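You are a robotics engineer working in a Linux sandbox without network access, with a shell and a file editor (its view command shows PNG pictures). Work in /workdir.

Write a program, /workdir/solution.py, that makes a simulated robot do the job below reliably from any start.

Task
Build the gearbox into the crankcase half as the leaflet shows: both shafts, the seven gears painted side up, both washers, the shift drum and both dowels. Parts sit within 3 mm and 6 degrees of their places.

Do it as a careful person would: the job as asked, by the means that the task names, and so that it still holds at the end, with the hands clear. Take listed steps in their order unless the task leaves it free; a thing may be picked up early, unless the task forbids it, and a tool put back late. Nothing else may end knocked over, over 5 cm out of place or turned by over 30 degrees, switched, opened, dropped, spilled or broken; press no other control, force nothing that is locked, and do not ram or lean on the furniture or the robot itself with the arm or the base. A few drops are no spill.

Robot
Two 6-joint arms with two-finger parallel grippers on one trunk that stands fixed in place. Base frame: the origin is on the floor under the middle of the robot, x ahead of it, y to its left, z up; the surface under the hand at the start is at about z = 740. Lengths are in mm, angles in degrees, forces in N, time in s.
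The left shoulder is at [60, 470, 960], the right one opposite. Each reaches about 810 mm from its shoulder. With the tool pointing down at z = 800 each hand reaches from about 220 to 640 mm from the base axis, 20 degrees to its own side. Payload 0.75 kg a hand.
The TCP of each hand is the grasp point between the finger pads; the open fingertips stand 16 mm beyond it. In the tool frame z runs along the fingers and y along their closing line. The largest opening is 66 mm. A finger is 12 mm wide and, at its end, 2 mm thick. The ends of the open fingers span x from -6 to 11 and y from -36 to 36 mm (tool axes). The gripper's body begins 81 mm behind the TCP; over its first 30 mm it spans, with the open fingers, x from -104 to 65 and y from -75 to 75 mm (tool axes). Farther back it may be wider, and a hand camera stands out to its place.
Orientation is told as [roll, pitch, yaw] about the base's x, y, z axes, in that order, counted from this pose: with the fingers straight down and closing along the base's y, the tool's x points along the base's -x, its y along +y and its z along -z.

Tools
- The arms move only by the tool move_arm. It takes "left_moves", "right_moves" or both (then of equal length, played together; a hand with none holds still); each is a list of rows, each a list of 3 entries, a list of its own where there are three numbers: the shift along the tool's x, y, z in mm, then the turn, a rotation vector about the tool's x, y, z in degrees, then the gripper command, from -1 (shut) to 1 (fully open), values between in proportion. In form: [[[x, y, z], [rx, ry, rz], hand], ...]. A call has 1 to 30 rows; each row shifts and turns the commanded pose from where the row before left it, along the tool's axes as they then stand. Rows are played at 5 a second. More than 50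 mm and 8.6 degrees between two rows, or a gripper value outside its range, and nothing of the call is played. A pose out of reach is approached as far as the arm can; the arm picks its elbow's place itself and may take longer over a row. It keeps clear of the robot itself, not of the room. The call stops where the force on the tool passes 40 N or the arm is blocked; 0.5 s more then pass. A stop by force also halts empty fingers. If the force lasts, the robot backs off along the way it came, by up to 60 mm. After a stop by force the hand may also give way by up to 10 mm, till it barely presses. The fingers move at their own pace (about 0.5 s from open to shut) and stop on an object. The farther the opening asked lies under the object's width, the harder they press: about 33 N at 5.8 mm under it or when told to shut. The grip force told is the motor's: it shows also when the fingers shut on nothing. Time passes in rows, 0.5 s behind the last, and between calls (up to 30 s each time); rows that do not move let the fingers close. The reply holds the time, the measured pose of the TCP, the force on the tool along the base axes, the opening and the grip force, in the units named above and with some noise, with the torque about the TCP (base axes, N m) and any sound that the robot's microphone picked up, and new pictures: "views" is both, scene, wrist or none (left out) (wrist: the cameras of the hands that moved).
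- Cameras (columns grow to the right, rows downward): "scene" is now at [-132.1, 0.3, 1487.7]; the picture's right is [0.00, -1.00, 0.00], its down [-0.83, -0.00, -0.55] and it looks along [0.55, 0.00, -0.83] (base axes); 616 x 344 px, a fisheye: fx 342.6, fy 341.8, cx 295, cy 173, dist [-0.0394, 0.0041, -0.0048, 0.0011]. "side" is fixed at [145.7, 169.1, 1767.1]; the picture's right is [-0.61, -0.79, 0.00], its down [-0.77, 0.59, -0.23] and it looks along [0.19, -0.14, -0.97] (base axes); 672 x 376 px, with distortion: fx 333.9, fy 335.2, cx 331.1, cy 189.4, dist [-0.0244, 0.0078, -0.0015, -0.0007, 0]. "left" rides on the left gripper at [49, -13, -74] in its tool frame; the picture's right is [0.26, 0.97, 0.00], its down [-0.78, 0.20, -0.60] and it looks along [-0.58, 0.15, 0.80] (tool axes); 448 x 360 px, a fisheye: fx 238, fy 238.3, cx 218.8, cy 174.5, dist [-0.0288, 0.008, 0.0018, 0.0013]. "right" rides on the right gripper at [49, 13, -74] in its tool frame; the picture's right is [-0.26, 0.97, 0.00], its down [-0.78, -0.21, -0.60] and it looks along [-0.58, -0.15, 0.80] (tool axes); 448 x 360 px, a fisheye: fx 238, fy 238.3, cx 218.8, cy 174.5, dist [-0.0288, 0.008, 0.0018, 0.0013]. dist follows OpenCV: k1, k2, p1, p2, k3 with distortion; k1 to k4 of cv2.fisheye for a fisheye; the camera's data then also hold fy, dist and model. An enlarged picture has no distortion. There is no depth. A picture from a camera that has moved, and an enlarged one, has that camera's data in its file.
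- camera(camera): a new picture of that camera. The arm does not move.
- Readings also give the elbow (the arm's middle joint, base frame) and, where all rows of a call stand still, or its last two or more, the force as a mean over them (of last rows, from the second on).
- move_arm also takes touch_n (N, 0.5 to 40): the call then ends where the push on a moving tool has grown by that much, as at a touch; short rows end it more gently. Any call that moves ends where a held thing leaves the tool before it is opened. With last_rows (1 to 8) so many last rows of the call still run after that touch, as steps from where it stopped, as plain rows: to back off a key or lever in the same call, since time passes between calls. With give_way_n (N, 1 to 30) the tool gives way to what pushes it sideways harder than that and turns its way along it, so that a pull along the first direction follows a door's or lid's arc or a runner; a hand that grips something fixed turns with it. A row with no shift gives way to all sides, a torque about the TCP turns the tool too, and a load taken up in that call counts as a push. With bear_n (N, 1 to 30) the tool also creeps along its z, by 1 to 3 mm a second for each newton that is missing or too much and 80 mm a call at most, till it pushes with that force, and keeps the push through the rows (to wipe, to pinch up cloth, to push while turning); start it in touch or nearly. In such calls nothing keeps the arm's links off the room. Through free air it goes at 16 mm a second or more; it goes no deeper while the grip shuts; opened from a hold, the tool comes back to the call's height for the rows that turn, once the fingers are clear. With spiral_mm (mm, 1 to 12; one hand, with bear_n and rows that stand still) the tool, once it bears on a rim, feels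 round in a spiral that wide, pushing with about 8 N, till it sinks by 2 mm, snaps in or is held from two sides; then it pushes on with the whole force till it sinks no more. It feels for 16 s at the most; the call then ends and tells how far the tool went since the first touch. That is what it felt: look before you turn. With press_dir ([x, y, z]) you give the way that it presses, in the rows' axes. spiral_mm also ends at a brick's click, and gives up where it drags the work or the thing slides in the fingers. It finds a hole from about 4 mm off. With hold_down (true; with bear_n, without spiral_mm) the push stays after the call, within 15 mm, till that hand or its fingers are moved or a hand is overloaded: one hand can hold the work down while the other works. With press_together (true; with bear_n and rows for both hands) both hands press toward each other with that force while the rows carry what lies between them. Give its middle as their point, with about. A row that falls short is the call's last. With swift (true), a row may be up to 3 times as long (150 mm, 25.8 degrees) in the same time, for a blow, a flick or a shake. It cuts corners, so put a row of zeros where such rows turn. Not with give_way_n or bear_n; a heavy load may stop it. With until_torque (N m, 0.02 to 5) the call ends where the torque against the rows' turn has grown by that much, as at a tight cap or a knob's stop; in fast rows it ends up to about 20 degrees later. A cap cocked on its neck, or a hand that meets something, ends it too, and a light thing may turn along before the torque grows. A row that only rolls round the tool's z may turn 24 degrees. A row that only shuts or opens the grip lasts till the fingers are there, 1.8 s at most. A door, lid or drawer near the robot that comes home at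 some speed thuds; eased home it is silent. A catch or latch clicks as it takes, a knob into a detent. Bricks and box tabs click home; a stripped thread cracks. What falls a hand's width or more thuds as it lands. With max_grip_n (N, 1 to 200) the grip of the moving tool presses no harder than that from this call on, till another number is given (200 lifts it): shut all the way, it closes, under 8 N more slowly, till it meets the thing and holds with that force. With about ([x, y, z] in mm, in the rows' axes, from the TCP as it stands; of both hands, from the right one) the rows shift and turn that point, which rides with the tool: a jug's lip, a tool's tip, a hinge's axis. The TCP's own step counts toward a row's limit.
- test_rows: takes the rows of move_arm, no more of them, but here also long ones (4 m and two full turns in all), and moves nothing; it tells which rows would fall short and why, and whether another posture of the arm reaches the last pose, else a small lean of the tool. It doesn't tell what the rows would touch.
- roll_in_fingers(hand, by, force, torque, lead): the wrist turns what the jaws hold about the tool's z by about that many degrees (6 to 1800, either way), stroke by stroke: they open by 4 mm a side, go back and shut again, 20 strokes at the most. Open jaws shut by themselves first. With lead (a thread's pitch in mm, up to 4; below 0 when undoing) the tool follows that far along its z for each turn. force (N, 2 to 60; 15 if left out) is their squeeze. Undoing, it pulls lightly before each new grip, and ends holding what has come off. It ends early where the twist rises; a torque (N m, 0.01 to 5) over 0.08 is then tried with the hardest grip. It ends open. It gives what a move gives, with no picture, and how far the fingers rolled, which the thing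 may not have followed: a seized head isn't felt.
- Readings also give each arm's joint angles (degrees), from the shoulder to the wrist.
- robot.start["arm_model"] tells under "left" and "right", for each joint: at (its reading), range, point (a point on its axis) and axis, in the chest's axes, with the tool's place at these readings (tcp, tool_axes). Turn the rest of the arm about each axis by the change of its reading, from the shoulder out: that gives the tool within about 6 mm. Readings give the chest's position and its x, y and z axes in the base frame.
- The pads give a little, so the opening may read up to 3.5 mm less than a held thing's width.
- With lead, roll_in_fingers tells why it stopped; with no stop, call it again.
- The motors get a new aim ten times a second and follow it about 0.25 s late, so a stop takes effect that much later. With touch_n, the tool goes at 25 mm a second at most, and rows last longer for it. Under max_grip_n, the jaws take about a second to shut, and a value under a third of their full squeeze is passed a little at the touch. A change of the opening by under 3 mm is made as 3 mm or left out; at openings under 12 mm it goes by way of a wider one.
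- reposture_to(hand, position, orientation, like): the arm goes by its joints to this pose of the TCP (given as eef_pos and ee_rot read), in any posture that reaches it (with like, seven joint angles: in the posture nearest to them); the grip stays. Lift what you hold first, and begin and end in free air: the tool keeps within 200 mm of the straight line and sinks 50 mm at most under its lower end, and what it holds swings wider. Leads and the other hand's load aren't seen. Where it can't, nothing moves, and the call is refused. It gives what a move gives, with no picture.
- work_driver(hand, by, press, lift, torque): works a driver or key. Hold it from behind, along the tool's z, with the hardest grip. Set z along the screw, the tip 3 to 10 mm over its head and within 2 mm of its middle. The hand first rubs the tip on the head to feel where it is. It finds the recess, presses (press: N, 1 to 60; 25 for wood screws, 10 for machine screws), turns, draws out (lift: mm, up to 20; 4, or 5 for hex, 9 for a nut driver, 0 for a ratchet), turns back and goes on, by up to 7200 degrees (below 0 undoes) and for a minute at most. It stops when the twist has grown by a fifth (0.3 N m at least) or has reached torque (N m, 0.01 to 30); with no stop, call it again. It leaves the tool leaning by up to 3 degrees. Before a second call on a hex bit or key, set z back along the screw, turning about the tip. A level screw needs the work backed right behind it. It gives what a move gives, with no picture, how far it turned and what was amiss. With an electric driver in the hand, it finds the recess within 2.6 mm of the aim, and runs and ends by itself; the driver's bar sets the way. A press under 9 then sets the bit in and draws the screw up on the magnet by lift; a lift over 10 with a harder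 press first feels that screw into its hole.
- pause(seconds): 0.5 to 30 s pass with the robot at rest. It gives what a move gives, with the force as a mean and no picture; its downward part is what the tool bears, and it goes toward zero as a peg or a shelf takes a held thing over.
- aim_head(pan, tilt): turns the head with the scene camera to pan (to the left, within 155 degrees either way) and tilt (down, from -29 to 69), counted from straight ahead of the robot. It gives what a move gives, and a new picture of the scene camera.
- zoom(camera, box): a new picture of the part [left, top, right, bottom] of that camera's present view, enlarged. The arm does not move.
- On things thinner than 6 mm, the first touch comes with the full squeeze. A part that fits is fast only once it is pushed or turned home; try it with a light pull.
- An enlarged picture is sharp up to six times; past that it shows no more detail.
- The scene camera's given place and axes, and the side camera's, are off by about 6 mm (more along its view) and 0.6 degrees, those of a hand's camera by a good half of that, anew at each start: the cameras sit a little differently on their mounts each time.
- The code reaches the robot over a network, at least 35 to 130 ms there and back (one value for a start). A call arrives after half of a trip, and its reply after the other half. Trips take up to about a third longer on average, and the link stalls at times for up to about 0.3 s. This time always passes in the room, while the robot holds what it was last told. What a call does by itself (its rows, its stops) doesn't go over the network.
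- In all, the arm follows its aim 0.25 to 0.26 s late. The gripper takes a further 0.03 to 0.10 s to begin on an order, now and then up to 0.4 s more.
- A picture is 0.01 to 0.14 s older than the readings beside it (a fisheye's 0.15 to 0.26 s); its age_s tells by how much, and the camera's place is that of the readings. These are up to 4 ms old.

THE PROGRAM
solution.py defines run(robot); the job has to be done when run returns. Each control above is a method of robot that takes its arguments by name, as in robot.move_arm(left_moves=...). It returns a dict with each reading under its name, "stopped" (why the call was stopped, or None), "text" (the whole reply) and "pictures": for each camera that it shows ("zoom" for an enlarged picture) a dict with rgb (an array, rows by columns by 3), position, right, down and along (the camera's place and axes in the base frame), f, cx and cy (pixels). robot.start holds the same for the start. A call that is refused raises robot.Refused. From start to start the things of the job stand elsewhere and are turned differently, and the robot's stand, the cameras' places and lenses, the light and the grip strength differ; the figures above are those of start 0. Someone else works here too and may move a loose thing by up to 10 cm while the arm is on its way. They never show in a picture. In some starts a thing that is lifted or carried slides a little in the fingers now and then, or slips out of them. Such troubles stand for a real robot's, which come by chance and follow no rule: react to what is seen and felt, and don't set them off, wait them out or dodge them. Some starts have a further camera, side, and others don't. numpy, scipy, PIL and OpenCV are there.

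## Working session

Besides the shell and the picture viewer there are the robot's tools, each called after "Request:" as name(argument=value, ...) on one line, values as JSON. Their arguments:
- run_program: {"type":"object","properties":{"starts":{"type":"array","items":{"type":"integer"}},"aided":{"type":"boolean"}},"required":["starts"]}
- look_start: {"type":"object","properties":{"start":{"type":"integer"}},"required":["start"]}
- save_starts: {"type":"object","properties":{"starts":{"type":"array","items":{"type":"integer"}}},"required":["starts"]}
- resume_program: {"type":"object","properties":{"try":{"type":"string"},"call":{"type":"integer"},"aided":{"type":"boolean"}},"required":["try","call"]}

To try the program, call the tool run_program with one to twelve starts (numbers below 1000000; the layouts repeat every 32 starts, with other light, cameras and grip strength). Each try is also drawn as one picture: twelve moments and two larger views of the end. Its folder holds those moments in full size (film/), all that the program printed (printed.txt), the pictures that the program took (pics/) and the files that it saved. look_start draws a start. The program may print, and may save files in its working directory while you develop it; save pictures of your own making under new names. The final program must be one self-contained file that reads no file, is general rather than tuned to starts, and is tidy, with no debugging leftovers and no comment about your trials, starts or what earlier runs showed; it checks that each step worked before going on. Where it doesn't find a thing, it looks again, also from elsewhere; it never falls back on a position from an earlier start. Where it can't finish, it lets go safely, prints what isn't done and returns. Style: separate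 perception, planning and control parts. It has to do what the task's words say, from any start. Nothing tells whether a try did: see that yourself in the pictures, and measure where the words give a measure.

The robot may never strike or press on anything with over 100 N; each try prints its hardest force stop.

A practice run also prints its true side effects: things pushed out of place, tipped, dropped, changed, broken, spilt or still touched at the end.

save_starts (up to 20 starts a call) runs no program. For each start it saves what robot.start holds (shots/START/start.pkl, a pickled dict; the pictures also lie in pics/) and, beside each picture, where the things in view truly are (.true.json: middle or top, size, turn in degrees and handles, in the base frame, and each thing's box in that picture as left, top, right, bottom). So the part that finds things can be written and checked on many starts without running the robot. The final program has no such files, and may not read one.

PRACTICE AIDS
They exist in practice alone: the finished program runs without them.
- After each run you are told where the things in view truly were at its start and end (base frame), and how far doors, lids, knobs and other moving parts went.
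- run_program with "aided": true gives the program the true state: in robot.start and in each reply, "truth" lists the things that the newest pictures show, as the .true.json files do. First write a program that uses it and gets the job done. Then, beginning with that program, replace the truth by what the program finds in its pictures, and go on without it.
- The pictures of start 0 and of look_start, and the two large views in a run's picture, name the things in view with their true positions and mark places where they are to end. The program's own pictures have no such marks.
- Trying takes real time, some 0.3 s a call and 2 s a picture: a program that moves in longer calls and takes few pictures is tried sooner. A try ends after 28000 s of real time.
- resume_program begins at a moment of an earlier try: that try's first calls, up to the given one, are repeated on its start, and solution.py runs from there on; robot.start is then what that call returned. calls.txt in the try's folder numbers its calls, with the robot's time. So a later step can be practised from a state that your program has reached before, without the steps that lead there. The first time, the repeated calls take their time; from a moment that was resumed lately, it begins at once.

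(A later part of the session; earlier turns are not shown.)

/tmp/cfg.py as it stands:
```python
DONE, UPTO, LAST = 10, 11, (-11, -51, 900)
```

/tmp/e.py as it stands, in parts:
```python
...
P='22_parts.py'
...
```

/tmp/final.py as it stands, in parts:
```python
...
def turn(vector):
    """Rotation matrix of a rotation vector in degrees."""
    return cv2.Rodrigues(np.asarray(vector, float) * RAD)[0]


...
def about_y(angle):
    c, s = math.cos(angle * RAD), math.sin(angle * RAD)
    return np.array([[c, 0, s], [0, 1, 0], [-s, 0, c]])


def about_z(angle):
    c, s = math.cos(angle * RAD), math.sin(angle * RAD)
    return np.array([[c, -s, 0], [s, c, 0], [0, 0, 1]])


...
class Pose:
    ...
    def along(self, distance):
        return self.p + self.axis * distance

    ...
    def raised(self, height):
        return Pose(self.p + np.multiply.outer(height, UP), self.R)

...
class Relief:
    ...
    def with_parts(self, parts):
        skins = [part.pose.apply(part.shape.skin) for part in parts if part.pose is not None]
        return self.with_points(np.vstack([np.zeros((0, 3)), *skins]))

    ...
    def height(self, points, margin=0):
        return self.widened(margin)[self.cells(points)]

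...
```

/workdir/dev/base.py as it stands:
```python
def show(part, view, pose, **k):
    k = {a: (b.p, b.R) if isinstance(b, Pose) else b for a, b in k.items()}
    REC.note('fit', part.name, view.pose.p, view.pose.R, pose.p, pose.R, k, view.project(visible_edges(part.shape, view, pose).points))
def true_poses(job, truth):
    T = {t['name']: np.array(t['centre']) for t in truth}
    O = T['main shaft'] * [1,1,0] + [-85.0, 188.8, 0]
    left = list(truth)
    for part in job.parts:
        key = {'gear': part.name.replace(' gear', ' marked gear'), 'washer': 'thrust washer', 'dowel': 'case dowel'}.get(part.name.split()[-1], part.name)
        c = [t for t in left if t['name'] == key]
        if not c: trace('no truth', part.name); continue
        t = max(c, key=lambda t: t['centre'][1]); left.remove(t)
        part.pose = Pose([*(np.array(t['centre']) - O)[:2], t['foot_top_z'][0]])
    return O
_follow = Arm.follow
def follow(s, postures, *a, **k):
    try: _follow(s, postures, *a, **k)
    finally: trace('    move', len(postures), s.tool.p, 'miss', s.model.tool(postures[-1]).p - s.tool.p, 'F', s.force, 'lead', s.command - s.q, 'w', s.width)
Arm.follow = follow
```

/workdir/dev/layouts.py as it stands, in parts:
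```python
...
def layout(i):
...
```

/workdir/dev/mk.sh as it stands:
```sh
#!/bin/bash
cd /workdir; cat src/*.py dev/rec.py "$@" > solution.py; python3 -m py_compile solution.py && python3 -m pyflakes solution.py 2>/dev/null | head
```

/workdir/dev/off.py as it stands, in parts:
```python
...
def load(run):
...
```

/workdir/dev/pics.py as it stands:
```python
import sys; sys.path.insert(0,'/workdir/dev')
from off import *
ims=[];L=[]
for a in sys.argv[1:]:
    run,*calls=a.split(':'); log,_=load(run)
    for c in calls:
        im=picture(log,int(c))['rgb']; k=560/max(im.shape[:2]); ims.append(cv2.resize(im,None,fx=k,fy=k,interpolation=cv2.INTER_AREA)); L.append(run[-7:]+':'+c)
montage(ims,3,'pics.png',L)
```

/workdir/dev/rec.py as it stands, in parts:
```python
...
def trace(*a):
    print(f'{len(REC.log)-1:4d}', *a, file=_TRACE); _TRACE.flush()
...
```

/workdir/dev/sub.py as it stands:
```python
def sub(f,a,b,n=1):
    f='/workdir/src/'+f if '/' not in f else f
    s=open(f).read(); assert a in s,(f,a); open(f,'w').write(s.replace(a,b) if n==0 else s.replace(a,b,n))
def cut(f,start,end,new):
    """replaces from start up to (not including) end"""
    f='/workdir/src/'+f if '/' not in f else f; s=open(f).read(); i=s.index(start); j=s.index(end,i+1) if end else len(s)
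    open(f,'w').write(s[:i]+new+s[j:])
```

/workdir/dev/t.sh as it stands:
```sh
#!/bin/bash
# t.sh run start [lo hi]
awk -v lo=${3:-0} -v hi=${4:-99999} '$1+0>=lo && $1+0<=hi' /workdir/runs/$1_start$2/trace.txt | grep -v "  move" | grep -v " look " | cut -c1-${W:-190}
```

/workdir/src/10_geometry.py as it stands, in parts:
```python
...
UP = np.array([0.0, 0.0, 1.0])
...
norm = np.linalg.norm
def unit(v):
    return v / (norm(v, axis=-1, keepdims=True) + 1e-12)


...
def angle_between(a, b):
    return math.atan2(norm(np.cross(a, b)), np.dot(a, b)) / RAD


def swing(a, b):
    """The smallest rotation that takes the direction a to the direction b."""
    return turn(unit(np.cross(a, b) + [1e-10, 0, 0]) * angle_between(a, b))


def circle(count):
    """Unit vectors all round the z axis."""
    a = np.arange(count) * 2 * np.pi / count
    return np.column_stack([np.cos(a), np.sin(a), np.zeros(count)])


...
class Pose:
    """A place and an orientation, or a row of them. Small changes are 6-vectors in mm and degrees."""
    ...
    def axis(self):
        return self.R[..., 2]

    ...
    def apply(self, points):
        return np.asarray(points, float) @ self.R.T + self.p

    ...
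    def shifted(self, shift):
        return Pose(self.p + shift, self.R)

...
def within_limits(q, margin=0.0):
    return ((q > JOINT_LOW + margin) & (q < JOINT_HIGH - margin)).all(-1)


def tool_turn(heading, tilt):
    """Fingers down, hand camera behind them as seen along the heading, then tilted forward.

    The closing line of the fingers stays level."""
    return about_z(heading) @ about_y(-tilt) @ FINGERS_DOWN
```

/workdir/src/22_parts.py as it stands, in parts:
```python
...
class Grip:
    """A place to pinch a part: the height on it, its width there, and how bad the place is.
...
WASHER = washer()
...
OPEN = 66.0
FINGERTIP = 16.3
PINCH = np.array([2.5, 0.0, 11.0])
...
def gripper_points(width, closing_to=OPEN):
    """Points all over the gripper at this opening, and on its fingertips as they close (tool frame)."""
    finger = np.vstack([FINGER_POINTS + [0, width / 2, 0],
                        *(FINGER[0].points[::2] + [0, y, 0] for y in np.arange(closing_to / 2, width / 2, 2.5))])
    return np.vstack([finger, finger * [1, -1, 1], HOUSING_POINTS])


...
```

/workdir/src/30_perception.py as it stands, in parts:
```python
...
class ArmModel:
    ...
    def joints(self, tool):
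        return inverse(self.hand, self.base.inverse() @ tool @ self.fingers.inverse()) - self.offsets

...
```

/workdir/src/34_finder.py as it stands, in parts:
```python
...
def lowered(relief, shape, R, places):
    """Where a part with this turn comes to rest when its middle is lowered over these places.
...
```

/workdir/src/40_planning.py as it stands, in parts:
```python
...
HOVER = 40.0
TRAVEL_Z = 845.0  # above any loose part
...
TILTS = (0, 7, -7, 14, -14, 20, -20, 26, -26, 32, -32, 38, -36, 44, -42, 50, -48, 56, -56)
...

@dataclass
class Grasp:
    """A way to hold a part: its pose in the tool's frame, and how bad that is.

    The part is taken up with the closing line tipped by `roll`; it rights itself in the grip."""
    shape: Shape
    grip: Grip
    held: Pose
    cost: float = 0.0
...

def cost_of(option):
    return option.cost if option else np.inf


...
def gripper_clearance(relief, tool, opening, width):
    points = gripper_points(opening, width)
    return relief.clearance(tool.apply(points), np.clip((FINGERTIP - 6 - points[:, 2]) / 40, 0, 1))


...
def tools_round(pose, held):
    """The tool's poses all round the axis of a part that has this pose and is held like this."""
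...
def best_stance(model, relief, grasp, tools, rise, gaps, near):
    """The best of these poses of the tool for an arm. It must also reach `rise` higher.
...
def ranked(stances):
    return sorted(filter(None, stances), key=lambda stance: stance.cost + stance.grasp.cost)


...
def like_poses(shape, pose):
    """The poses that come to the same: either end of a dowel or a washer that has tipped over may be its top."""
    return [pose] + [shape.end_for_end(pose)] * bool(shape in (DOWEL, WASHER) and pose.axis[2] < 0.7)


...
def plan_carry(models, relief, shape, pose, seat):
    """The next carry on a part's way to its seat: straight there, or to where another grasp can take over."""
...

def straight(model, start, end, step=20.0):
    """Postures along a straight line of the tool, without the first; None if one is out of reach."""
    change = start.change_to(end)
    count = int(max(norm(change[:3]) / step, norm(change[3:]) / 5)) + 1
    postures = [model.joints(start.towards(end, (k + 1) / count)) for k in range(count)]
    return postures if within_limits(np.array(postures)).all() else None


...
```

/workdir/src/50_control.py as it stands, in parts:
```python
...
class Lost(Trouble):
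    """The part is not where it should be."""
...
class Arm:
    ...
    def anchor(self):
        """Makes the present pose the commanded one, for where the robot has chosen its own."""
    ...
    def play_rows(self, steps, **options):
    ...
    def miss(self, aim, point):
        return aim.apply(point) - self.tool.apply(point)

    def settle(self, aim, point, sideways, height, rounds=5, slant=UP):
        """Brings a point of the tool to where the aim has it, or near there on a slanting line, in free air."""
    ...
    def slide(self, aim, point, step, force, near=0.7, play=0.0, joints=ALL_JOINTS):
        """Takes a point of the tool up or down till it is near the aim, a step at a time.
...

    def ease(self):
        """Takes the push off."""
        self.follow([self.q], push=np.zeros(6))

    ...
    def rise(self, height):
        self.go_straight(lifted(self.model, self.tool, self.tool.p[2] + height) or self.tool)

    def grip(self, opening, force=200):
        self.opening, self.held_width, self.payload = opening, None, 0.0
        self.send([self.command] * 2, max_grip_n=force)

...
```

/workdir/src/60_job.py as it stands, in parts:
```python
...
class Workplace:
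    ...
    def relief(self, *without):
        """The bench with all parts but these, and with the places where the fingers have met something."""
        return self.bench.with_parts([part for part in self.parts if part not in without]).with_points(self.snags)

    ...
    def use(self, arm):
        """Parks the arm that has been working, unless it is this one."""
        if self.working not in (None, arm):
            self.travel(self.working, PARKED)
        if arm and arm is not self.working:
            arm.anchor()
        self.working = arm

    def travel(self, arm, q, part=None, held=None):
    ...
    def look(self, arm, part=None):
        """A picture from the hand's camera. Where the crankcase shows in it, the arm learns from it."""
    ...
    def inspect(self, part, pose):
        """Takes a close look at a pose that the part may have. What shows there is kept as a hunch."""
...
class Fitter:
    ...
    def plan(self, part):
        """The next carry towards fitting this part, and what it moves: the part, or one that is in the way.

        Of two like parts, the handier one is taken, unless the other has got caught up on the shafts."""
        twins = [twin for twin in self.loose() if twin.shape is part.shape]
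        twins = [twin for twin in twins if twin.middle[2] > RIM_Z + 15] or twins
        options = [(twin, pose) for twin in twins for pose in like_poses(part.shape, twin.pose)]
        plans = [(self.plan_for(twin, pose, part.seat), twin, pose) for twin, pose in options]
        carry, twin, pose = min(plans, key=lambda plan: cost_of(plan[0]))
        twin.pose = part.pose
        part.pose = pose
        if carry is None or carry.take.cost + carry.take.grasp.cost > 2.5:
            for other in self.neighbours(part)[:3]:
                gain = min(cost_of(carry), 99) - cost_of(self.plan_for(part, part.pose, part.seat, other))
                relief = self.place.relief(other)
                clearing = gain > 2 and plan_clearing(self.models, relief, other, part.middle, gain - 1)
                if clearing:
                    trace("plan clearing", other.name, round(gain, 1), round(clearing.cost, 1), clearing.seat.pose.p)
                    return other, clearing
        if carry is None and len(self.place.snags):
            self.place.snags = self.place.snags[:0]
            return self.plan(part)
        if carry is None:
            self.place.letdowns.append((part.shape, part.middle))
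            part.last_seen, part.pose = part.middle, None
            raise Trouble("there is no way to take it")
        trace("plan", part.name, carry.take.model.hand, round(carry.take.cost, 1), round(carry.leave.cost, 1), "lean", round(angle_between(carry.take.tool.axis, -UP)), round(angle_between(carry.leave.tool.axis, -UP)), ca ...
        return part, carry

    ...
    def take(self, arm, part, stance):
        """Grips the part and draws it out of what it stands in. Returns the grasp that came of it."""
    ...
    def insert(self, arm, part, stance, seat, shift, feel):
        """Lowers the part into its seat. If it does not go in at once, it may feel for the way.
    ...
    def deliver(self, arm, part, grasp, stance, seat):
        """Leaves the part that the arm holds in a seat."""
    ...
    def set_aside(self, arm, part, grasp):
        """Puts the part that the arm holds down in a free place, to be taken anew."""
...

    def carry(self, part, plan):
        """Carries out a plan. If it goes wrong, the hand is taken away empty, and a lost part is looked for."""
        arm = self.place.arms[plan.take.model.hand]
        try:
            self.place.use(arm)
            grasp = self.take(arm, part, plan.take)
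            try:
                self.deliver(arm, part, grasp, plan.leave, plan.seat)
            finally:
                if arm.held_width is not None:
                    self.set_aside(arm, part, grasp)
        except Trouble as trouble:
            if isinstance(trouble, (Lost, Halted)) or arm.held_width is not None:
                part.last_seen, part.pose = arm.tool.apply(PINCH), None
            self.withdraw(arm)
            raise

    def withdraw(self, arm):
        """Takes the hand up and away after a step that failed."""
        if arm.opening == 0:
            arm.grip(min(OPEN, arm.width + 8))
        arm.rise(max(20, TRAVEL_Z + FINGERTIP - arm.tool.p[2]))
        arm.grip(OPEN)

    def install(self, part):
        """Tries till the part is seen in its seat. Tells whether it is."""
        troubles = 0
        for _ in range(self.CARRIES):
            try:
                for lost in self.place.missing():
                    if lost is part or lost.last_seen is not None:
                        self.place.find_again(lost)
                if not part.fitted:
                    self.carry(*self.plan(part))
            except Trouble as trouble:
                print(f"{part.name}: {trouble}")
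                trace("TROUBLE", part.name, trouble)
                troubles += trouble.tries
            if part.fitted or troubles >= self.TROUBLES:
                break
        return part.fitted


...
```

```bash
cd /workdir && python3 - <<'E'
import sys; sys.path.insert(0,'dev')
from sub import *
f='src/40_planning.py'
sub(f,'''def cost_of(option):''','''@dataclass
class Drag:
    """A plan to set the shut fingertips on a part, or in its bore, and to draw it along by `shift`."""
    take: Stance
    shift: np.ndarray


def cost_of(option):''')
sub(f,'''def straight(model, start, end, step=20.0):''','''def roomier_shifts(relief, hull):
    """Level shifts that take a part with this hull freely to where it has more room, the best first."""
    def caught(shift, margin):
        return (relief.height(hull + shift, margin) > hull[:, 2] + 3).mean()

    def cramped(shift):
        return sum(caught(shift, margin) for margin in (3, 10, 18)) + norm(shift) / 300

    still = np.zeros(3)
    free = [way * length for way in circle(16) for length in (15, 30, 45, 65)
            if all(caught(way * step, -2) <= caught(still, -2) for step in range(5, length + 1, 5))]
    return sorted((shift for shift in free if cramped(shift) < cramped(still) - 0.1), key=cramped)


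def plan_drag(models, relief, shape, pose):
    """A way to draw a part out of a tight place; None if there is none."""
    def stays_clear(stance, shift):
        tools = [stance.tool.shifted(shift * share) for share in (0.3, 0.6, 1)]
        return all(gripper_clearance(relief, tool, 0, 0) > 0 and within_limits(stance.model.joints(tool), 1.5)
                   for tool in tools)

    if shape.slender and abs(pose.axis[2]) > 0.7:
        return None
    hull = pose.apply(shape.hull)
    top = np.array([*pose.apply(shape.middle)[:2], hull[:, 2].max()])
    corners = [Pose([PINCH[0] + 5.8 * np.sign(tilt), 0, FINGERTIP], tool_turn(0, tilt).T) for tilt in TILTS[:13]]
    touches = [Grasp(shape, Grip(0, 0), corner) for corner in corners]
    for shift in roomier_shifts(relief, hull)[:8]:
        spot = Pose(top + unit(shift) * 3 * (shape.bore > 8))
        stances = ranked(best_stance(model, relief, touch, tools_round(spot, touch.held), HOVER, (0,), None)
                         for model, touch in product(models, touches))
        for stance in stances:
            if stance.cost < 6 and stays_clear(stance, shift):
                return Drag(stance, shift)
    return None


def straight(model, start, end, step=20.0):''')
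E
grep -n "def tool_turn" -A6 src/10_geometry.py src/20_models.py; grep -n "FINGERS_DOWN =" src/*.py
cat > dev/w9.py <<'E'
exec(open('/workdir/dev/layouts.py').read())
from multiprocessing import Pool
for t in (20,-20):
    R=tool_turn(0,t); print(t,'lowest corner x',min((-3.3,8.3),key=lambda x:(R@[x,0,16.3])[2]))
CASES=[((-26,-1,782.3),(-0.1,0,1)),((-28,7,781),(0,0,1)),((-25,-69,781),(0,0,1)),((0,30,781),(0,0,1)),((28,0,781),(0,0,1)),((42,-38,781),(0,0,1)),((0,-82,781),(0,0,1))]
def one(a):
    i,c=a
    O,bench,parts,models=layout(i)
    for p in parts[:9]: p.pose=p.seat.pose; p.fitted=True
    part=parts[9]; relief=bench.with_parts([p for p in parts if p is not part]); m,ax=CASES[c]; R=swing(UP,unit(np.array(ax,float)))
    pose=Pose(np.array(m)-R@WASHER.middle,R)
    t1=time.time(); d=plan_drag(models,relief,WASHER,pose); t=time.time()-t1
    if not d: return None
    c=plan_carry(models,relief,WASHER,pose.shifted(d.shift),part.seat)
    return f'{d.shift[:2].round()} c{d.take.cost:.1f} lean{angle_between(d.take.tool.axis,-UP):.0f} then {cost_of(c):.1f} {t:.1f}s'
with Pool(2) as P:
    for c in range(len(CASES)): print(CASES[c][0],P.map(one,[(s,c) for s in range(4)]),flush=True)
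E
OMP_NUM_THREADS=1 python3 dev/w9.py
```

```text
src/10_geometry.py:158:def tool_turn(heading, tilt):
src/10_geometry.py-159-    """Fingers down, hand camera behind them as seen along the heading, then tilted forward.
src/10_geometry.py-160-
src/10_geometry.py-161-    The closing line of the fingers stays level."""
src/10_geometry.py-162-    return about_z(heading) @ about_y(-tilt) @ FINGERS_DOWN
src/10_geometry.py-163-
src/10_geometry.py-164-
src/10_geometry.py:96:FINGERS_DOWN = np.diag([-1.0, 1.0, -1.0])
20 lowest corner x 8.3
-20 lowest corner x -3.3
(-26, -1, 782.3) [None, None, None, None]
(-28, 7, 781) [None, None, None, None]
(-25, -69, 781) ['[-11. -11.] c1.5 lean20 then 2.8 0.3s', '[-11. -11.] c1.5 lean20 then 2.8 0.4s', '[-11. -11.] c1.5 lean20 then 5.2 0.6s', '[-11. -11.] c1.5 lean20 then 2.5 0.4s']
(0, 30, 781) [None, None, None, None]
(28, 0, 781) [None, None, None, None]
(42, -38, 781) ['[ -0. -45.] c1.5 lean20 then 6.7 0.3s', '[ -0. -45.] c1.6 lean20 then 6.7 0.3s', '[ -0. -45.] c5.2 lean26 then 11.5 0.3s', '[ 0. 65.] c2.5 lean32 then 4.7 0.6s']
(0, -82, 781) ['[-30.   0.] c1.2 lean14 then 4.2 0.3s', '[-30.   0.] c1.2 lean7 then 4.2 0.3s', '[-30.   0.] c1.2 lean14 then 6.2 0.3s', '[-30.   0.] c1.5 lean20 then 4.3 0.3s']
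```

```bash
cd /workdir && python3 - <<'E'
import sys; sys.path.insert(0,'dev')
from sub import *
f='src/40_planning.py'
sub(f,'''    corners = [Pose([PINCH[0] + 5.8 * np.sign(tilt), 0, FINGERTIP], tool_turn(0, tilt).T) for tilt in TILTS[:13]]
    touches = [Grasp(shape, Grip(0, 0), corner) for corner in corners]
''','''    leans = [(tilt, 0) for tilt in range(-40, 41, 10)] + [(0, roll) for roll in (-30, -20, 20, 30)]
    touches = [Grasp(shape, Grip(0, 0), Pose([PINCH[0] + 5.8 * np.sign(tilt), 0, FINGERTIP],
                                             turn([roll, 0, 0]) @ tool_turn(0, tilt).T)) for tilt, roll in leans]
''')
sub(f,'''unit(shift) * 3 * (shape.bore > 8)''','''unit(shift) * 7 * (shape.bore > 8)''')
E
OMP_NUM_THREADS=1 python3 dev/w9.py
```

```text
20 lowest corner x 8.3
-20 lowest corner x -3.3
(-26, -1, 782.3) ['[-11.  28.] c2.8 lean20 then 5.6 0.4s', '[-11.  28.] c2.8 lean20 then 5.6 0.3s', '[-11.  28.] c2.8 lean20 then 5.9 0.4s', '[-11.  28.] c2.8 lean20 then 5.3 0.4s']
(-28, 7, 781) ['[-14.   6.] c3.4 lean20 then 4.3 0.6s', '[-14.   6.] c3.5 lean20 then 4.2 0.6s', '[-14.   6.] c3.4 lean20 then 4.7 0.3s', '[-14.   6.] c3.4 lean20 then 4.0 0.4s']
(-25, -69, 781) ['[-11. -11.] c0.8 lean20 then 2.8 0.4s', '[-11. -11.] c0.8 lean20 then 2.8 0.3s', '[-11. -11.] c0.8 lean20 then 5.2 0.3s', '[-11. -11.] c0.7 lean20 then 2.5 0.3s']
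(0, 30, 781) [None, None, None, None]
(28, 0, 781) [None, None, None, '[11. 11.] c4.3 lean30 then 4.4 0.7s']
(42, -38, 781) ['[ -0. -45.] c3.6 lean20 then 6.7 0.3s', '[ -0. -45.] c4.0 lean20 then 6.7 0.2s', '[ -0. -30.] c2.1 lean30 then 17.7 0.3s', '[ 0. 45.] c3.1 lean20 then 4.4 0.6s']
(0, -82, 781) ['[-30.   0.] c1.3 lean10 then 4.2 0.4s', '[-30.   0.] c1.2 lean10 then 4.2 0.4s', '[-30.   0.] c1.3 lean10 then 6.2 0.3s', '[-30.   0.] c1.5 lean20 then 4.3 0.3s']
```

```bash
cd /workdir && python3 - <<'E'
import sys; sys.path.insert(0,'dev')
from sub import *
f='src/40_planning.py'
sub(f,'roomier_shifts(relief, hull)[:8]','roomier_shifts(relief, hull)[:16]')
sub(f,'if stance.cost < 6 and','if stance.cost < 9 and')
E
OMP_NUM_THREADS=1 python3 dev/w9.py; grep -n "BIG_BEARING\b.*=" src/*.py
cat > dev/w10.py <<'E'
# random poses on the case floor: how many have no or a poor carry, and does a drag help
exec(open('/workdir/dev/layouts.py').read())
from multiprocessing import Pool
def one(a):
    i,k,tilt,seed=a; rng=np.random.default_rng(seed)
    O,bench,parts,models=layout(i)
    for p in parts[:k]: p.pose=p.seat.pose; p.fitted=True
    part=parts[k]; relief=bench.with_parts([p for p in parts if p is not part]); R=about_z(rng.uniform(0,360))@about_y(tilt)
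    while True:
        m=np.array([rng.uniform(-66,70),rng.uniform(-110,125),0.]); pose=Pose(lowered(relief,part.shape,R,m[None])[0][0],R)
        if relief.height(pose.apply(part.shape.hull)).max()<786 and relief.height(m)>775: break
    def plan(pose): return min((plan_carry(models,relief,part.shape,p,part.seat) for p in like_poses(part.shape,pose)),key=cost_of)
    c=plan(pose); out=f'{m[:2].round()} {c.take.cost if c else np.inf:.0f}'
    if c and c.take.cost<=8: return None
    for _ in range(2):
        d=plan_drag(models,relief,part.shape,pose)
        if not d: return out+' nodrag'
        pose=pose.shifted(d.shift); c=plan(pose); out+=f' ->{c.take.cost if c else np.inf:.0f}'
        if c and c.take.cost<=8: break
    return out
K=eval(sys.argv[1]); N=int(sys.argv[2])
with Pool(2) as P:
    for k,tilt in K:
        R=P.map(one,[(s%12,k,tilt,s) for s in range(N)])
        print(k,tilt,sum(map(bool,R)),'/',N,[r for r in R if r],flush=True)
E
time OMP_NUM_THREADS=1 python3 dev/w10.py "[(9,0),(8,0),(6,0),(4,180),(7,180),(11,90),(12,90)]" 30
```

```text
20 lowest corner x 8.3
-20 lowest corner x -3.3
(-26, -1, 782.3) ['[-11.  28.] c2.8 lean20 then 5.6 0.4s', '[-11.  28.] c2.8 lean20 then 5.6 0.3s', '[-11.  28.] c2.8 lean20 then 5.9 0.3s', '[-11.  28.] c2.8 lean20 then 5.3 0.3s']
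(-28, 7, 781) ['[-14.   6.] c3.4 lean20 then 4.3 0.4s', '[-14.   6.] c3.5 lean20 then 4.2 0.5s', '[-14.   6.] c3.4 lean20 then 4.7 0.3s', '[-14.   6.] c3.4 lean20 then 4.0 0.4s']
(-25, -69, 781) ['[-11. -11.] c0.8 lean20 then 2.8 0.4s', '[-11. -11.] c0.8 lean20 then 2.8 0.3s', '[-11. -11.] c0.8 lean20 then 5.2 0.4s', '[-11. -11.] c0.7 lean20 then 2.5 0.5s']
(0, 30, 781) [None, None, None, None]
(28, 0, 781) ['[ 6. 14.] c5.1 lean40 then 29.6 2.3s', None, '[ 6. 14.] c6.0 lean40 then 31.6 1.1s', '[11. 11.] c4.3 lean30 then 4.4 0.7s']
(42, -38, 781) ['[ -0. -45.] c3.6 lean20 then 6.7 0.4s', '[ -0. -45.] c4.0 lean20 then 6.7 0.3s', '[ -0. -30.] c2.1 lean30 then 17.7 0.3s', '[ 0. 45.] c3.1 lean20 then 4.4 0.7s']
(0, -82, 781) ['[-30.   0.] c1.3 lean10 then 4.2 0.4s', '[-30.   0.] c1.2 lean10 then 4.2 0.3s', '[-30.   0.] c1.3 lean10 then 6.2 0.3s', '[-30.   0.] c1.5 lean20 then 4.3 0.3s']
src/20_models.py:48:BIG_BEARING = (0.04, 64.13)
9 0 3 / 30 ['[33. 18.] 13 ->26 nodrag', '[44. 11.] 21 nodrag', '[-42. -28.] 9 ->1']
8 0 0 / 30 []
6 0 0 / 30 []
4 180 6 / 30 ['[33. 18.] inf nodrag', '[44. 11.] inf ->inf nodrag', '[42. 36.] 10 ->inf nodrag', '[-34.  16.] 9 nodrag', '[-39. -89.] inf ->3', '[ 41. -81.] inf nodrag']
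Still running in the background as job /tmp/bash_jobs.1000/7793227278b2 (pid 26928).
```

```bash
cd /workdir && python3 - <<'E'
import sys; sys.path.insert(0,'dev')
from sub import *
f='src/50_control.py'
sub(f,'''    def ease(self):''','''    def wipe(self, shift, force):
        """Lets the robot bear down while it draws the tool along."""
        count, R = int(norm(shift) / 4) + 1, self.tool.R
        steps = [Pose()] * 3 + [Pose(shift @ R / count)] * count
        self.play_rows(steps, bear_n=force, press_dir=(-UP @ R).tolist())
        trace("wiped", self.tool.p, self.force)
        self.anchor()

    def ease(self):''')
f='src/60_job.py'
sub(f,'''        if carry is None and len(self.place.snags):''','''        if carry is None or carry.take.cost > 8:
            drag = plan_drag(self.models, self.place.relief(part), part.shape, part.pose)
            if drag:
                trace("plan drag", part.name, round(cost_of(carry), 1), round(drag.take.cost, 1), drag.shift, drag.take.tool.axis)
                return part, drag
        if carry is None and len(self.place.snags):''')
sub(f,'''        """The next carry towards fitting this part, and what it moves: the part, or one that is in the way.''',
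'''        """The next carry or drag towards fitting this part, and what it moves: the part, or one that is in the way.''')
sub(f,'''    def carry(self, part, plan):
        """Carries out a plan. If it goes wrong, the hand is taken away empty, and a lost part is looked for."""
        arm = self.place.arms[plan.take.model.hand]
        try:
            self.place.use(arm)
            grasp = self.take(arm, part, plan.take)
            try:
                self.deliver(arm, part, grasp, plan.leave, plan.seat)
            finally:
                if arm.held_width is not None:
                    self.set_aside(arm, part, grasp)
        except Trouble as trouble:''','''    def carry(self, arm, part, plan):
        """Takes the part to the planned seat, or else to a free place."""
        grasp = self.take(arm, part, plan.take)
        try:
            self.deliver(arm, part, grasp, plan.leave, plan.seat)
        finally:
            if arm.held_width is not None:
                self.set_aside(arm, part, grasp)

    def drag(self, arm, part, plan):
        """Draws the part along under the shut fingertips, and looks where it has got to."""
        aim, tip, start = plan.take.tool, plan.take.grasp.held.p, part.pose
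        arm.grip(0)
        self.place.travel(arm, arm.model.joints(aim.raised(HOVER)))
        self.place.look(arm)
        arm.settle(aim.raised(8), tip, 1.2, 4)
        if arm.slide(aim.raised(-6), tip, 2.5, 6.5, 0.9) > 10:
            raise Lost("the fingers met something on their way down")
        trace("on part", arm.miss(aim, tip), arm.force)
        arm.wipe(plan.shift, 4)
        self.withdraw(arm)
        self.place.letdowns.append((part.shape, part.middle))
        part.last_seen, part.pose, self.place.hunches = part.middle + plan.shift, None, []
        self.place.inspect(part, start.shifted(plan.shift))

    def carry_out(self, part, plan):
        """If the plan goes wrong, the hand is taken away empty, and a part that is lost will be looked for."""
        arm = self.place.arms[plan.take.model.hand]
        try:
            self.place.use(arm)
            if isinstance(plan, Drag):
                self.drag(arm, part, plan)
            else:
                self.carry(arm, part, plan)
        except Trouble as trouble:''')
sub(f,'''                    self.carry(*self.plan(part))''','''                    self.carry_out(*self.plan(part))''')
sub(f,'''        """Takes the hand up and away after a step that failed."""
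        if arm.opening == 0:
            arm.grip(min(OPEN, arm.width + 8))''','''        """Takes the hand up and away, empty."""
        if arm.opening == 0 and arm.width > 1:
            arm.grip(min(OPEN, arm.width + 8))''')
E
cat dev/resume.py; cat /tmp/bash_jobs.1000/7793227278b2/stdout | tail -5
```

```text
# practice only: goes on from a moment at which the first DONE parts are fitted
def main(robot):
    start = dict(robot.start); start['pictures'] = {h: robot.camera(camera=h)['pictures'][h] for h in SIDES}
    start.update({k: v for k, v in robot.pause(seconds=0.5).items() if k != 'pictures'}); robot.start = start
    place = Workplace(robot)
    for part in place.parts[:DONE]: part.pose, part.fitted = part.seat.pose, True
    scan, comb = place.scan_scene, place.comb
    place.comb = lambda *a: None
    place.set_up(); place.comb = comb
    place.parts[DONE].pose, place.parts[DONE].last_seen = None, np.array(LAST, float)
    fitter = Fitter(place)
    for part in place.parts[DONE:UPTO]:
        if not fitter.install(part): break
    place.use(None)
    print([(p.name, p.fitted) for p in place.parts[DONE:UPTO]])
9 0 3 / 30 ['[33. 18.] 13 ->26 nodrag', '[44. 11.] 21 nodrag', '[-42. -28.] 9 ->1']
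8 0 0 / 30 []
6 0 0 / 30 []
4 180 6 / 30 ['[33. 18.] inf nodrag', '[44. 11.] inf ->inf nodrag', '[42. 36.] 10 ->inf nodrag', '[-34.  16.] 9 nodrag', '[-39. -89.] inf ->3', '[ 41. -81.] inf nodrag']
7 180 4 / 30 ['[33. 18.] 9 nodrag', '[44. 11.] inf ->9 nodrag', '[-30. -92.] inf ->1', '[-39. -89.] inf ->1']
```

```bash
cd /workdir && python3 - <<'E'
import sys; sys.path.insert(0,'dev')
from sub import *
f='src/60_job.py'
sub(f,'''        arm.rise(max(20, TRAVEL_Z + FINGERTIP - arm.tool.p[2]))
''','''        points = arm.tool.apply(gripper_points(OPEN))
        clear = np.maximum(self.place.relief().height(points, 3) + 3, TRAVEL_Z)
        arm.rise(max(20, (clear - points[:, 2]).max()))
''')
sub('dev/resume.py','''    for part in place.parts[:DONE]:''','''    for part in place.parts[:DONE] + [place.parts[k] for k in globals().get('ALSO', [])]:''')
E
sed -n 700,712p runs/032_start106/calls.txt | cut -c1-100; sed -n 486,493p runs/032_start219/calls.txt | cut -c1-100
echo "DONE, UPTO, LAST, ALSO = 9, 10, (-28,-5,900), [10]" > /tmp/cfg.py; dev/mk.sh dev/base.py /tmp/cfg.py dev/resume.py; cat /tmp/bash_jobs.1000/7793227278b2/stdout | tail -2
```

```text
700 1071.1 s move_arm
701 1072.1 s move_arm
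702 1073.0 s move_arm
703 1074.2 s move_arm
704 1075.3 s move_arm
705 1078.0 s move_arm
706 1079.4 s move_arm
707 1080.7 s move_arm
708 1081.9 s move_arm
709 1085.4 s move_arm
710 1085.6 s camera
711 1085.8 s zoom
712 1089.8 s move_arm
486 788.3 s move_arm
487 789.2 s move_arm
488 790.7 s move_arm
489 792.1 s move_arm
490 793.1 s move_arm
491 794.4 s move_arm
492 797.4 s move_arm
493 797.5 s camera
4 180 6 / 30 ['[33. 18.] inf nodrag', '[44. 11.] inf ->inf nodrag', '[42. 36.] 10 ->inf nodrag', '[-34.  16.] 9 nodrag', '[-39. -89.] inf ->3', '[ 41. -81.] inf nodrag']
7 180 4 / 30 ['[33. 18.] 9 nodrag', '[44. 11.] inf ->9 nodrag', '[-30. -92.] inf ->1', '[-39. -89.] inf ->1']
```

Request:
resume_program(try="032_start106", call=708)

```text
start 106: the program ran to its end; ended at 2567 s after 536 calls; force stops 0; side effects: none; picture: runs/033_start106/film.png
truly, at the start (base frame, mm): main shaft middle [550.0, -255.0, 803.0], turned 90.0 degrees; countershaft middle [500.0, -305.0, 795.0], turned 90.0 degrees; red marked gear middle [594.0, 156.0, 748.0], turned 83.0 degrees; yellow marked gear middle [334.0, 90.0, 748.0], turned 137.0 degrees; green marked gear middle [306.0, -94.0, 748.0], turned 31.0 degrees; blue marked gear middle [505.0, 127.0, 748.0], turned -78.0 degrees; white marked gear middle [416.0, 184.0, 748.0], turned -180.0 degrees; orange marked gear middle [572.0, 55.0, 748.0], turned -125.0 degrees; purple marked gear middle [277.0, -226.0, 748.0], turned -73.0 degrees; thrust washer middle [337.0, -209.0, 741.0], turned 98.0 degrees; case dowel middle [295.0, -311.0, 750.0], turned 105.0 degrees; thrust washer middle [332.0, -300.0, 748.0], turned 90.0 degrees; case dowel middle [586.0, -125.0, 750.0], turned 141.0 degrees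; shift drum middle [367.0, -362.0, 785.0], turned -67.0 degrees; yellow bullet plug middle [374.0, -436.0, 746.0], turned 0.0 degrees; red bullet plug middle [302.0, -436.0, 746.0], turned 0.0 degrees
truly, at the end (base frame, mm): main shaft middle [465.0, -66.0, 825.0], turned 111.0 degrees; countershaft middle [465.0, -105.0, 817.0], turned 148.0 degrees; red marked gear middle [465.0, -105.0, 792.0], turned 123.0 degrees; yellow marked gear middle [465.0, -104.0, 808.0], turned 136.0 degrees; green marked gear middle [465.0, -105.0, 823.0], turned 66.0 degrees; blue marked gear middle [465.0, -105.0, 838.0], turned -51.0 degrees; white marked gear middle [465.0, -66.0, 807.0], turned -80.0 degrees; orange marked gear middle [465.0, -66.0, 822.0], turned -36.0 degrees; purple marked gear middle [465.0, -66.0, 837.0], turned -11.0 degrees; thrust washer middle [465.0, -105.0, 846.0], turned 60.0 degrees; case dowel middle [295.0, -311.0, 750.0], turned 105.0 degrees; thrust washer middle [437.0, -56.0, 782.0], turned -110.0 degrees; case dowel middle [586.0, -125.0, 750.0], turned 141.0 degrees; shift drum middle [367.0, -362.0, 785.0], turned -67.0 degrees; white bullet plug middle [338.0, -466.0, 746.0], turned 0.0 degrees; red bullet plug middle [302.0, -436.0, 746.0], turned 0.0 degrees
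main shaft's washer: it is nowhere to be seen
main shaft's washer: there is no way to take it
main shaft's washer: it is nowhere to be seen
[("main shaft's washer", False)]
calls 537 real 1632 cpu 719 MB 561
```

```bash
cd /workdir; W=175 dev/t.sh 033 106 | grep -v "sighting\|look \| over mouth" | head -60; cat /tmp/bash_jobs.1000/7793227278b2/stdout | tail -2
```

```text
  11 case 442 508 [475.69 -53.82   0.  ]
  17 found shift drum [ -97.11 -296.47  740.08] [-0.01  0.01  1.  ]
  17 found left dowel [-169.32 -244.73  740.02] [0. 0. 1.]
  57 inspected main shaft's washer [  0.    0.  866.1] 0.19 [ -1.61  -2.16 886.61] [-0.2   0.14  0.97]
  57 comb [-63.   -20.   779.53] 484 225
  63 inspected main shaft's washer [-28.46  -2.18 789.99] 0.76 [-26.35  -0.65 781.55] [-0.02  0.03  1.  ]
  66 inspected right dowel [ 27.21 -71.89 784.96] 0.37 [ 26.07 -74.58 790.02] [-0. -0.  1.]
  69 inspected right dowel [  8.02  48.5  789.96] 0.3 [ 15.8   57.35 789.95] [0.23 0.97 0.  ]
  69 comb [ 37.47   3.11 788.33] 139 106
  75 inspected right dowel [ 35.93 -66.28 784.95] 0.35 [ 27.3  -72.67 790.01] [-0. -0.  1.]
  78 inspected right dowel [ 46.79 -77.82 784.95] 0.37 [ 34.41 -78.53 784.96] [-0.92  0.4   0.  ]
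  78 comb [ 29.67 -15.83 782.18] 81 60
  84 inspected right dowel [  18.66 -114.79  807.15] 0.22 [  16.51 -116.19  807.15] [-0.42  0.91 -0.  ]
  84 comb [ -0.8  -44.88 787.44] 56 41
  87 plan drag main shaft's washer inf 2.8 [-11.48  27.72   0.  ] [ 0.34 -0.   -0.94]
  98 on part [ 0.25 -0.07 -0.39] [-4.7 -5.   6.9]
  99 wiped [-40.17  30.7  796.91] [ -9.2 -17.1   7.4]
 106 inspected main shaft's washer [-37.83  27.07 781.55] 0.14 [-35.5   14.33 793.74] [ 0.05 -1.   -0.08]
 106 comb [-73.    10.   776.45] 485 225
 112 inspected main shaft's washer [-24.43   6.23 781.33] 0.69 [-25.16   6.38 782.2 ] [-0.09  0.02  1.  ]
 115 inspected right dowel [  1.64  45.87 789.96] 0.29 [  6.47  48.63 789.97] [ 0.84  0.55 -0.  ]
 115 comb [ 29.26 -13.81 789.54] 127 84
 122 inspected right dowel [ 30.51 -74.67 784.96] 0.29 [ 26.68 -74.97 790.01] [ 0. -0.  1.]
 122 comb [-42.76 120.24 782.76] 80 41
 125 comb [ 12.14 -25.68 788.65] 44 37
 128 plan drag main shaft's washer 24.0 2.8 [-11.48  27.72   0.  ] [ 0.34 -0.03 -0.94]
 140 on part [-0.63 -1.12  0.83] [1.4 4.9 8.3]
 141 wiped [-38.87  35.33 796.42] [ -7.5 -16.6   5.7]
 148 inspected main shaft's washer [-36.64  34.1  782.2 ] 0.22 [-22.21  39.09 798.05] [0.35 0.85 0.38]
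 148 comb [-73.    20.   776.54] 489 225
 154 inspected main shaft's washer [-25.31   7.31 781.43] 0.51 [-23.84   7.83 781.34] [-0.02  0.02  1.  ]
 157 inspected main shaft's washer [-65.88 -27.86 793.71] 0.21 [-62.22 -33.96 793.68] [ 0.99 -0.02 -0.16]
 157 comb [ 33.07   0.41 791.02] 190 122
 160 comb [ -3.6  -37.6  791.16] 89 50
 163 comb [ 17.89 -14.22 786.53] 77 45
 169 inspected main shaft's washer [-62.41 -29.97 793.73] 0.13 [-70.31 -19.63 799.07] [ 0.94 -0.02  0.35]
 172 inspected right dowel [ 34.25 -67.21 784.95] 0.3 [ 33.85 -69.99 784.96] [ 1.   -0.07 -0.  ]
 175 inspected right dowel [ 28.65 -71.3  784.95] 0.38 [ 14.31 -65.46 817.65] [-0.58  0.8  -0.15]
 187 inspected main shaft's washer [180.91  32.58 750.22] 0.13 [187.21  17.45 753.73] [-0.92  0.37 -0.11]
 190 inspected right dowel [ -74.57 -108.94  807.16] 0.42 [ -72.72 -115.6   807.15] [-0.67  0.74  0.  ]
 193 inspected right dowel [-67.16 103.6  807.17] 0.25 [-62.32 101.24 807.17] [ 0.99 -0.11 -0.  ]
 193 comb [101.49 -51.73 754.71] 265 98
 200 inspected right dowel [121.74 -59.37 750.02] 0.73 [121.89 -58.98 750.04] [0.01 0.01 1.  ]
 200 comb [ 83.43  93.75 759.8 ] 137 56
 209 inspected main shaft's washer [ 69.43  54.91 815.55] 0.15 [ 78.25  65.82 772.72] [0.97 0.25 0.03]
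 209 comb [ -56.02 -306.28  752.  ] 82 43
 218 inspected main shaft's washer [ 163.   -206.93  749.86] 0.35 [ 164.33 -195.23  752.6 ] [ 0.88 -0.07  0.46]
 218 comb [ -20.14 -123.57  764.21] 36 14
 221 comb [-133.   -260.    752.74] 2579 225
 224 comb [-133.    -10.    759.18] 2111 225
 230 inspected main shaft's washer [-25.26   7.8  782.24] 0.55 [-23.97   7.77 781.33] [-0.02  0.01  1.  ]
 230 comb [ 57.   -60.   776.92] 1538 225
 233 comb [ 67.   120.   767.42] 1180 225
 237 comb [ 114.9  -241.19  758.78] 643 143
 244 inspected main shaft's washer [ 161.66 -203.72  752.71] 0.37 [ 161.28 -210.    753.14] [ 0.93 -0.07  0.36]
 244 comb [-131.97  252.57  752.  ] 460 136
 248 comb [ 31.26 276.72 752.  ] 318 61
 258 inspected main shaft's washer [189.28 151.61 750.66] 0.22 [194.47 148.86 753.1 ] [0.93 0.04 0.37]
 258 comb [  7.41  -5.31 787.51] 230 49
 262 plan drag main shaft's washer inf 2.8 [-10.61  10.61   0.  ] [ 0.34 -0.   -0.94]
11 90 1 / 30 ['[-19.  36.] 9 ->3']
12 90 4 / 30 ['[41. 94.] inf ->11 nodrag', '[ 63. -66.] inf nodrag', '[50. 81.] inf ->9 nodrag', '[ 45. -29.] inf ->10 nodrag']
```

```bash
cd /workdir && awk '$1>=86 && $1<=104' runs/033_start106/trace.txt | cut -c1-230; W=175 dev/t.sh 033 106 | grep "drag\|on part\|wiped\|TROUBLE\|plan "; grep -n "camera\|zoom" runs/033_start106/calls.txt | awk -F: '$1>=85 && $1<=830' | head -0; python3 - <<'E'
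import sys; sys.path.insert(0,'/workdir/dev')
from off import *
log,notes=load('033_start106')
for i in range(86,113): print(i,log[i][0],end='; ')
print(); print(log[99][1].keys(), log[99][2]['text'][:900])
E
```

```text
  86 look right 308 315 [ 1.14  0.7   0.29 -0.05  0.23 -0.04]
  87     sighting 0.35 [ 48.35 -89.99 784.95] [-0.14  0.99  0.  ]
  87     sighting 0.33 [ 75.03 -58.3  802.2 ] [-0. -0.  1.]
  87 plan drag main shaft's washer inf 2.8 [-11.48  27.72   0.  ] [ 0.34 -0.   -0.94]
  89     move 8 [-31.24   7.81 840.79] miss [-3.37  0.52 -2.37] F [2.7 4.2 3.6] lead [ 0.19 -0.54  0.36  0.01 -0.46  0.02] w 0.0
  90 look right 62 62 [-0.8   1.05 -1.16 -0.4  -0.56  0.15]
  91     move 1 [-34.67   8.16 810.24] miss [-0.69 -0.48 -1.97] F [2.4 3.2 2.7] lead [ 0.31 -0.35  0.25 -0.4  -0.35  0.35] w 0.0
  92     move 1 [-35.2    7.27 806.6 ] miss [0.64 1.02 1.14] F [-5.7 -7.3  2.4] lead [ 0.11 -0.49 -0.22 -0.32 -0.5   0.4 ] w 0.0
  93     move 1 [-34.04   9.62 806.1 ] miss [-0.47 -1.27 -2.01] F [-1.4 -1.7  3.6] lead [ 0.11 -0.19 -0.52 -0.19  0.14 -0.02] w 0.0
  94     move 1 [-34.56   8.72 804.3 ] miss [-0.04 -0.48 -0.69] F [2.9 3.9 3. ] lead [-0.04 -0.8   0.41 -0.28 -0.51  0.46] w 0.0
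  95     move 1 [-35.58   7.69 800.43] miss [0.99 0.55 1.37] F [1.6 3.7 2.8] lead [-0.03 -0.23 -0.33 -0.02  0.22  0.03] w 0.0
  96     move 1 [-35.47   7.8  798.92] miss [ 0.87  0.4  -0.99] F [ -9.5 -11.1   4.3] lead [-0.06 -0.25 -0.37 -0.29 -0.57  0.05] w 0.0
  97     move 1 [-35.18   7.99 798.81] miss [ 0.61  0.23 -2.39] F [ -8.1 -11.    6.6] lead [-0.09 -0.03 -0.45 -0.05 -0.48 -0.06] w 0.0
  98     move 1 [-34.87   8.27 798.83] miss [ 0.28 -0.04 -2.52] F [-4.7 -5.   6.9] lead [-0.06  0.08 -0.4   0.07 -0.31  0.22] w 0.0
  98 on part [ 0.25 -0.07 -0.39] [-4.7 -5.   6.9]
  99 wiped [-40.17  30.7  796.91] [ -9.2 -17.1   7.4]
 102     move 7 [-41.33  30.81 870.08] miss [1.27 0.3  2.24] F [-1.3 -2.8 -4.7] lead [-0.03 -2.71 -0.89 -0.13  0.25 -0.04] w 0.0
 104     move 5 [-64.35  -6.56 901.01] miss [-1.14 -1.81 -0.26] F [ 9.4 12.3 -1. ] lead [-0.21 -2.7   0.33  0.19 -0.24  0.07] w 65.7
  87 plan drag main shaft's washer inf 2.8 [-11.48  27.72   0.  ] [ 0.34 -0.   -0.94]
  98 on part [ 0.25 -0.07 -0.39] [-4.7 -5.   6.9]
  99 wiped [-40.17  30.7  796.91] [ -9.2 -17.1   7.4]
 128 plan drag main shaft's washer 24.0 2.8 [-11.48  27.72   0.  ] [ 0.34 -0.03 -0.94]
 140 on part [-0.63 -1.12  0.83] [1.4 4.9 8.3]
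 141 wiped [-38.87  35.33 796.42] [ -7.5 -16.6   5.7]
 262 plan drag main shaft's washer inf 2.8 [-10.61  10.61   0.  ] [ 0.34 -0.   -0.94]
 276 on part [-0.95 -0.64 -0.38] [2.3 4.6 8.9]
 277 wiped [-40.51  21.1  798.29] [ -6.5 -12.6   6.3]
 284 plan drag main shaft's washer 15.4 2.8 [-11.48  27.72   0.  ] [ 0.34 -0.   -0.94]
 296 on part [0.19 0.19 1.55] [-2.2 -2.2  7.7]
 297 wiped [-40.13  39.39 796.56] [ -9.2 -18.4   8.5]
 376 TROUBLE main shaft's washer it is nowhere to be seen
 459 TROUBLE main shaft's washer there is no way to take it
 535 TROUBLE main shaft's washer it is nowhere to be seen
86 camera; 87 zoom; 88 move_arm; 89 move_arm; 90 camera; 91 move_arm; 92 move_arm; 93 move_arm; 94 move_arm; 95 move_arm; 96 move_arm; 97 move_arm; 98 move_arm; 99 move_arm; 100 pause; 101 reposture_to; 102 move_arm; 103 move_arm; 104 move_arm; 105 camera; 106 zoom; 107 move_arm; 108 camera; 109 zoom; 110 move_arm; 111 camera; 112 zoom; 
dict_keys(['right_moves', 'bear_n', 'press_dir']) time_s: 1339.1
left_eef_pos: [261.6, 524.4, 1043.9]
left_ee_rot: [0.0, -0.4, 15.0]
left_wrist_force: [-0.7, -0.2, 0.1]
left_torque: [0.01, -0.02, 0.05]
left_width: 65.9
left_grip_force: 0.1
left_joint angles: [-15.1, -28.8, 0.0, 120.3, 0.0, 88.1, -0.2]
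left_elbow: [-29.0, 446.0, 1252.1]
right_eef_pos: [429.7, -38.8, 795.7]
right_ee_rot: [-21.6, 2.6, 87.4]
right_wrist_force: [-9.2, -17.1, 7.4]
right_torque: [0.06, -0.09, 0.12]
right_width: 0.0
right_grip_force: 17.6
right_joint angles: [56.2, 48.6, 0.0, 67.7, -23.8, 56.7, -19.7]
right_elbow: [206.8, -249.9, 1114.1]
right joints allow a turn about the tool's z of: [190.0, -150.0]
chest position: [-0.2, -0.2, 960.0]
chest axes: [[1.0, 0.0, 0.0001], [0.0, 1.0, 0.0001], [-0.0001, -0.0001, 1.0]]
head pan, tilt: [0.0, 51.9]
```

```bash
cd /workdir && python3 dev/pics.py 033_start106:63:90:112:154:230; python3 - <<'E'
import sys; sys.path.insert(0,'/workdir/dev')
from off import *
log,notes=load('033_start106')
print(log[99][2]['text'][900:])
print([i for i in range(255,310) if log[i][0] in('camera','zoom')])
E
```

```text
[255, 257, 258, 261, 262, 268, 283, 284, 287, 303, 304, 306, 307, 309]
```

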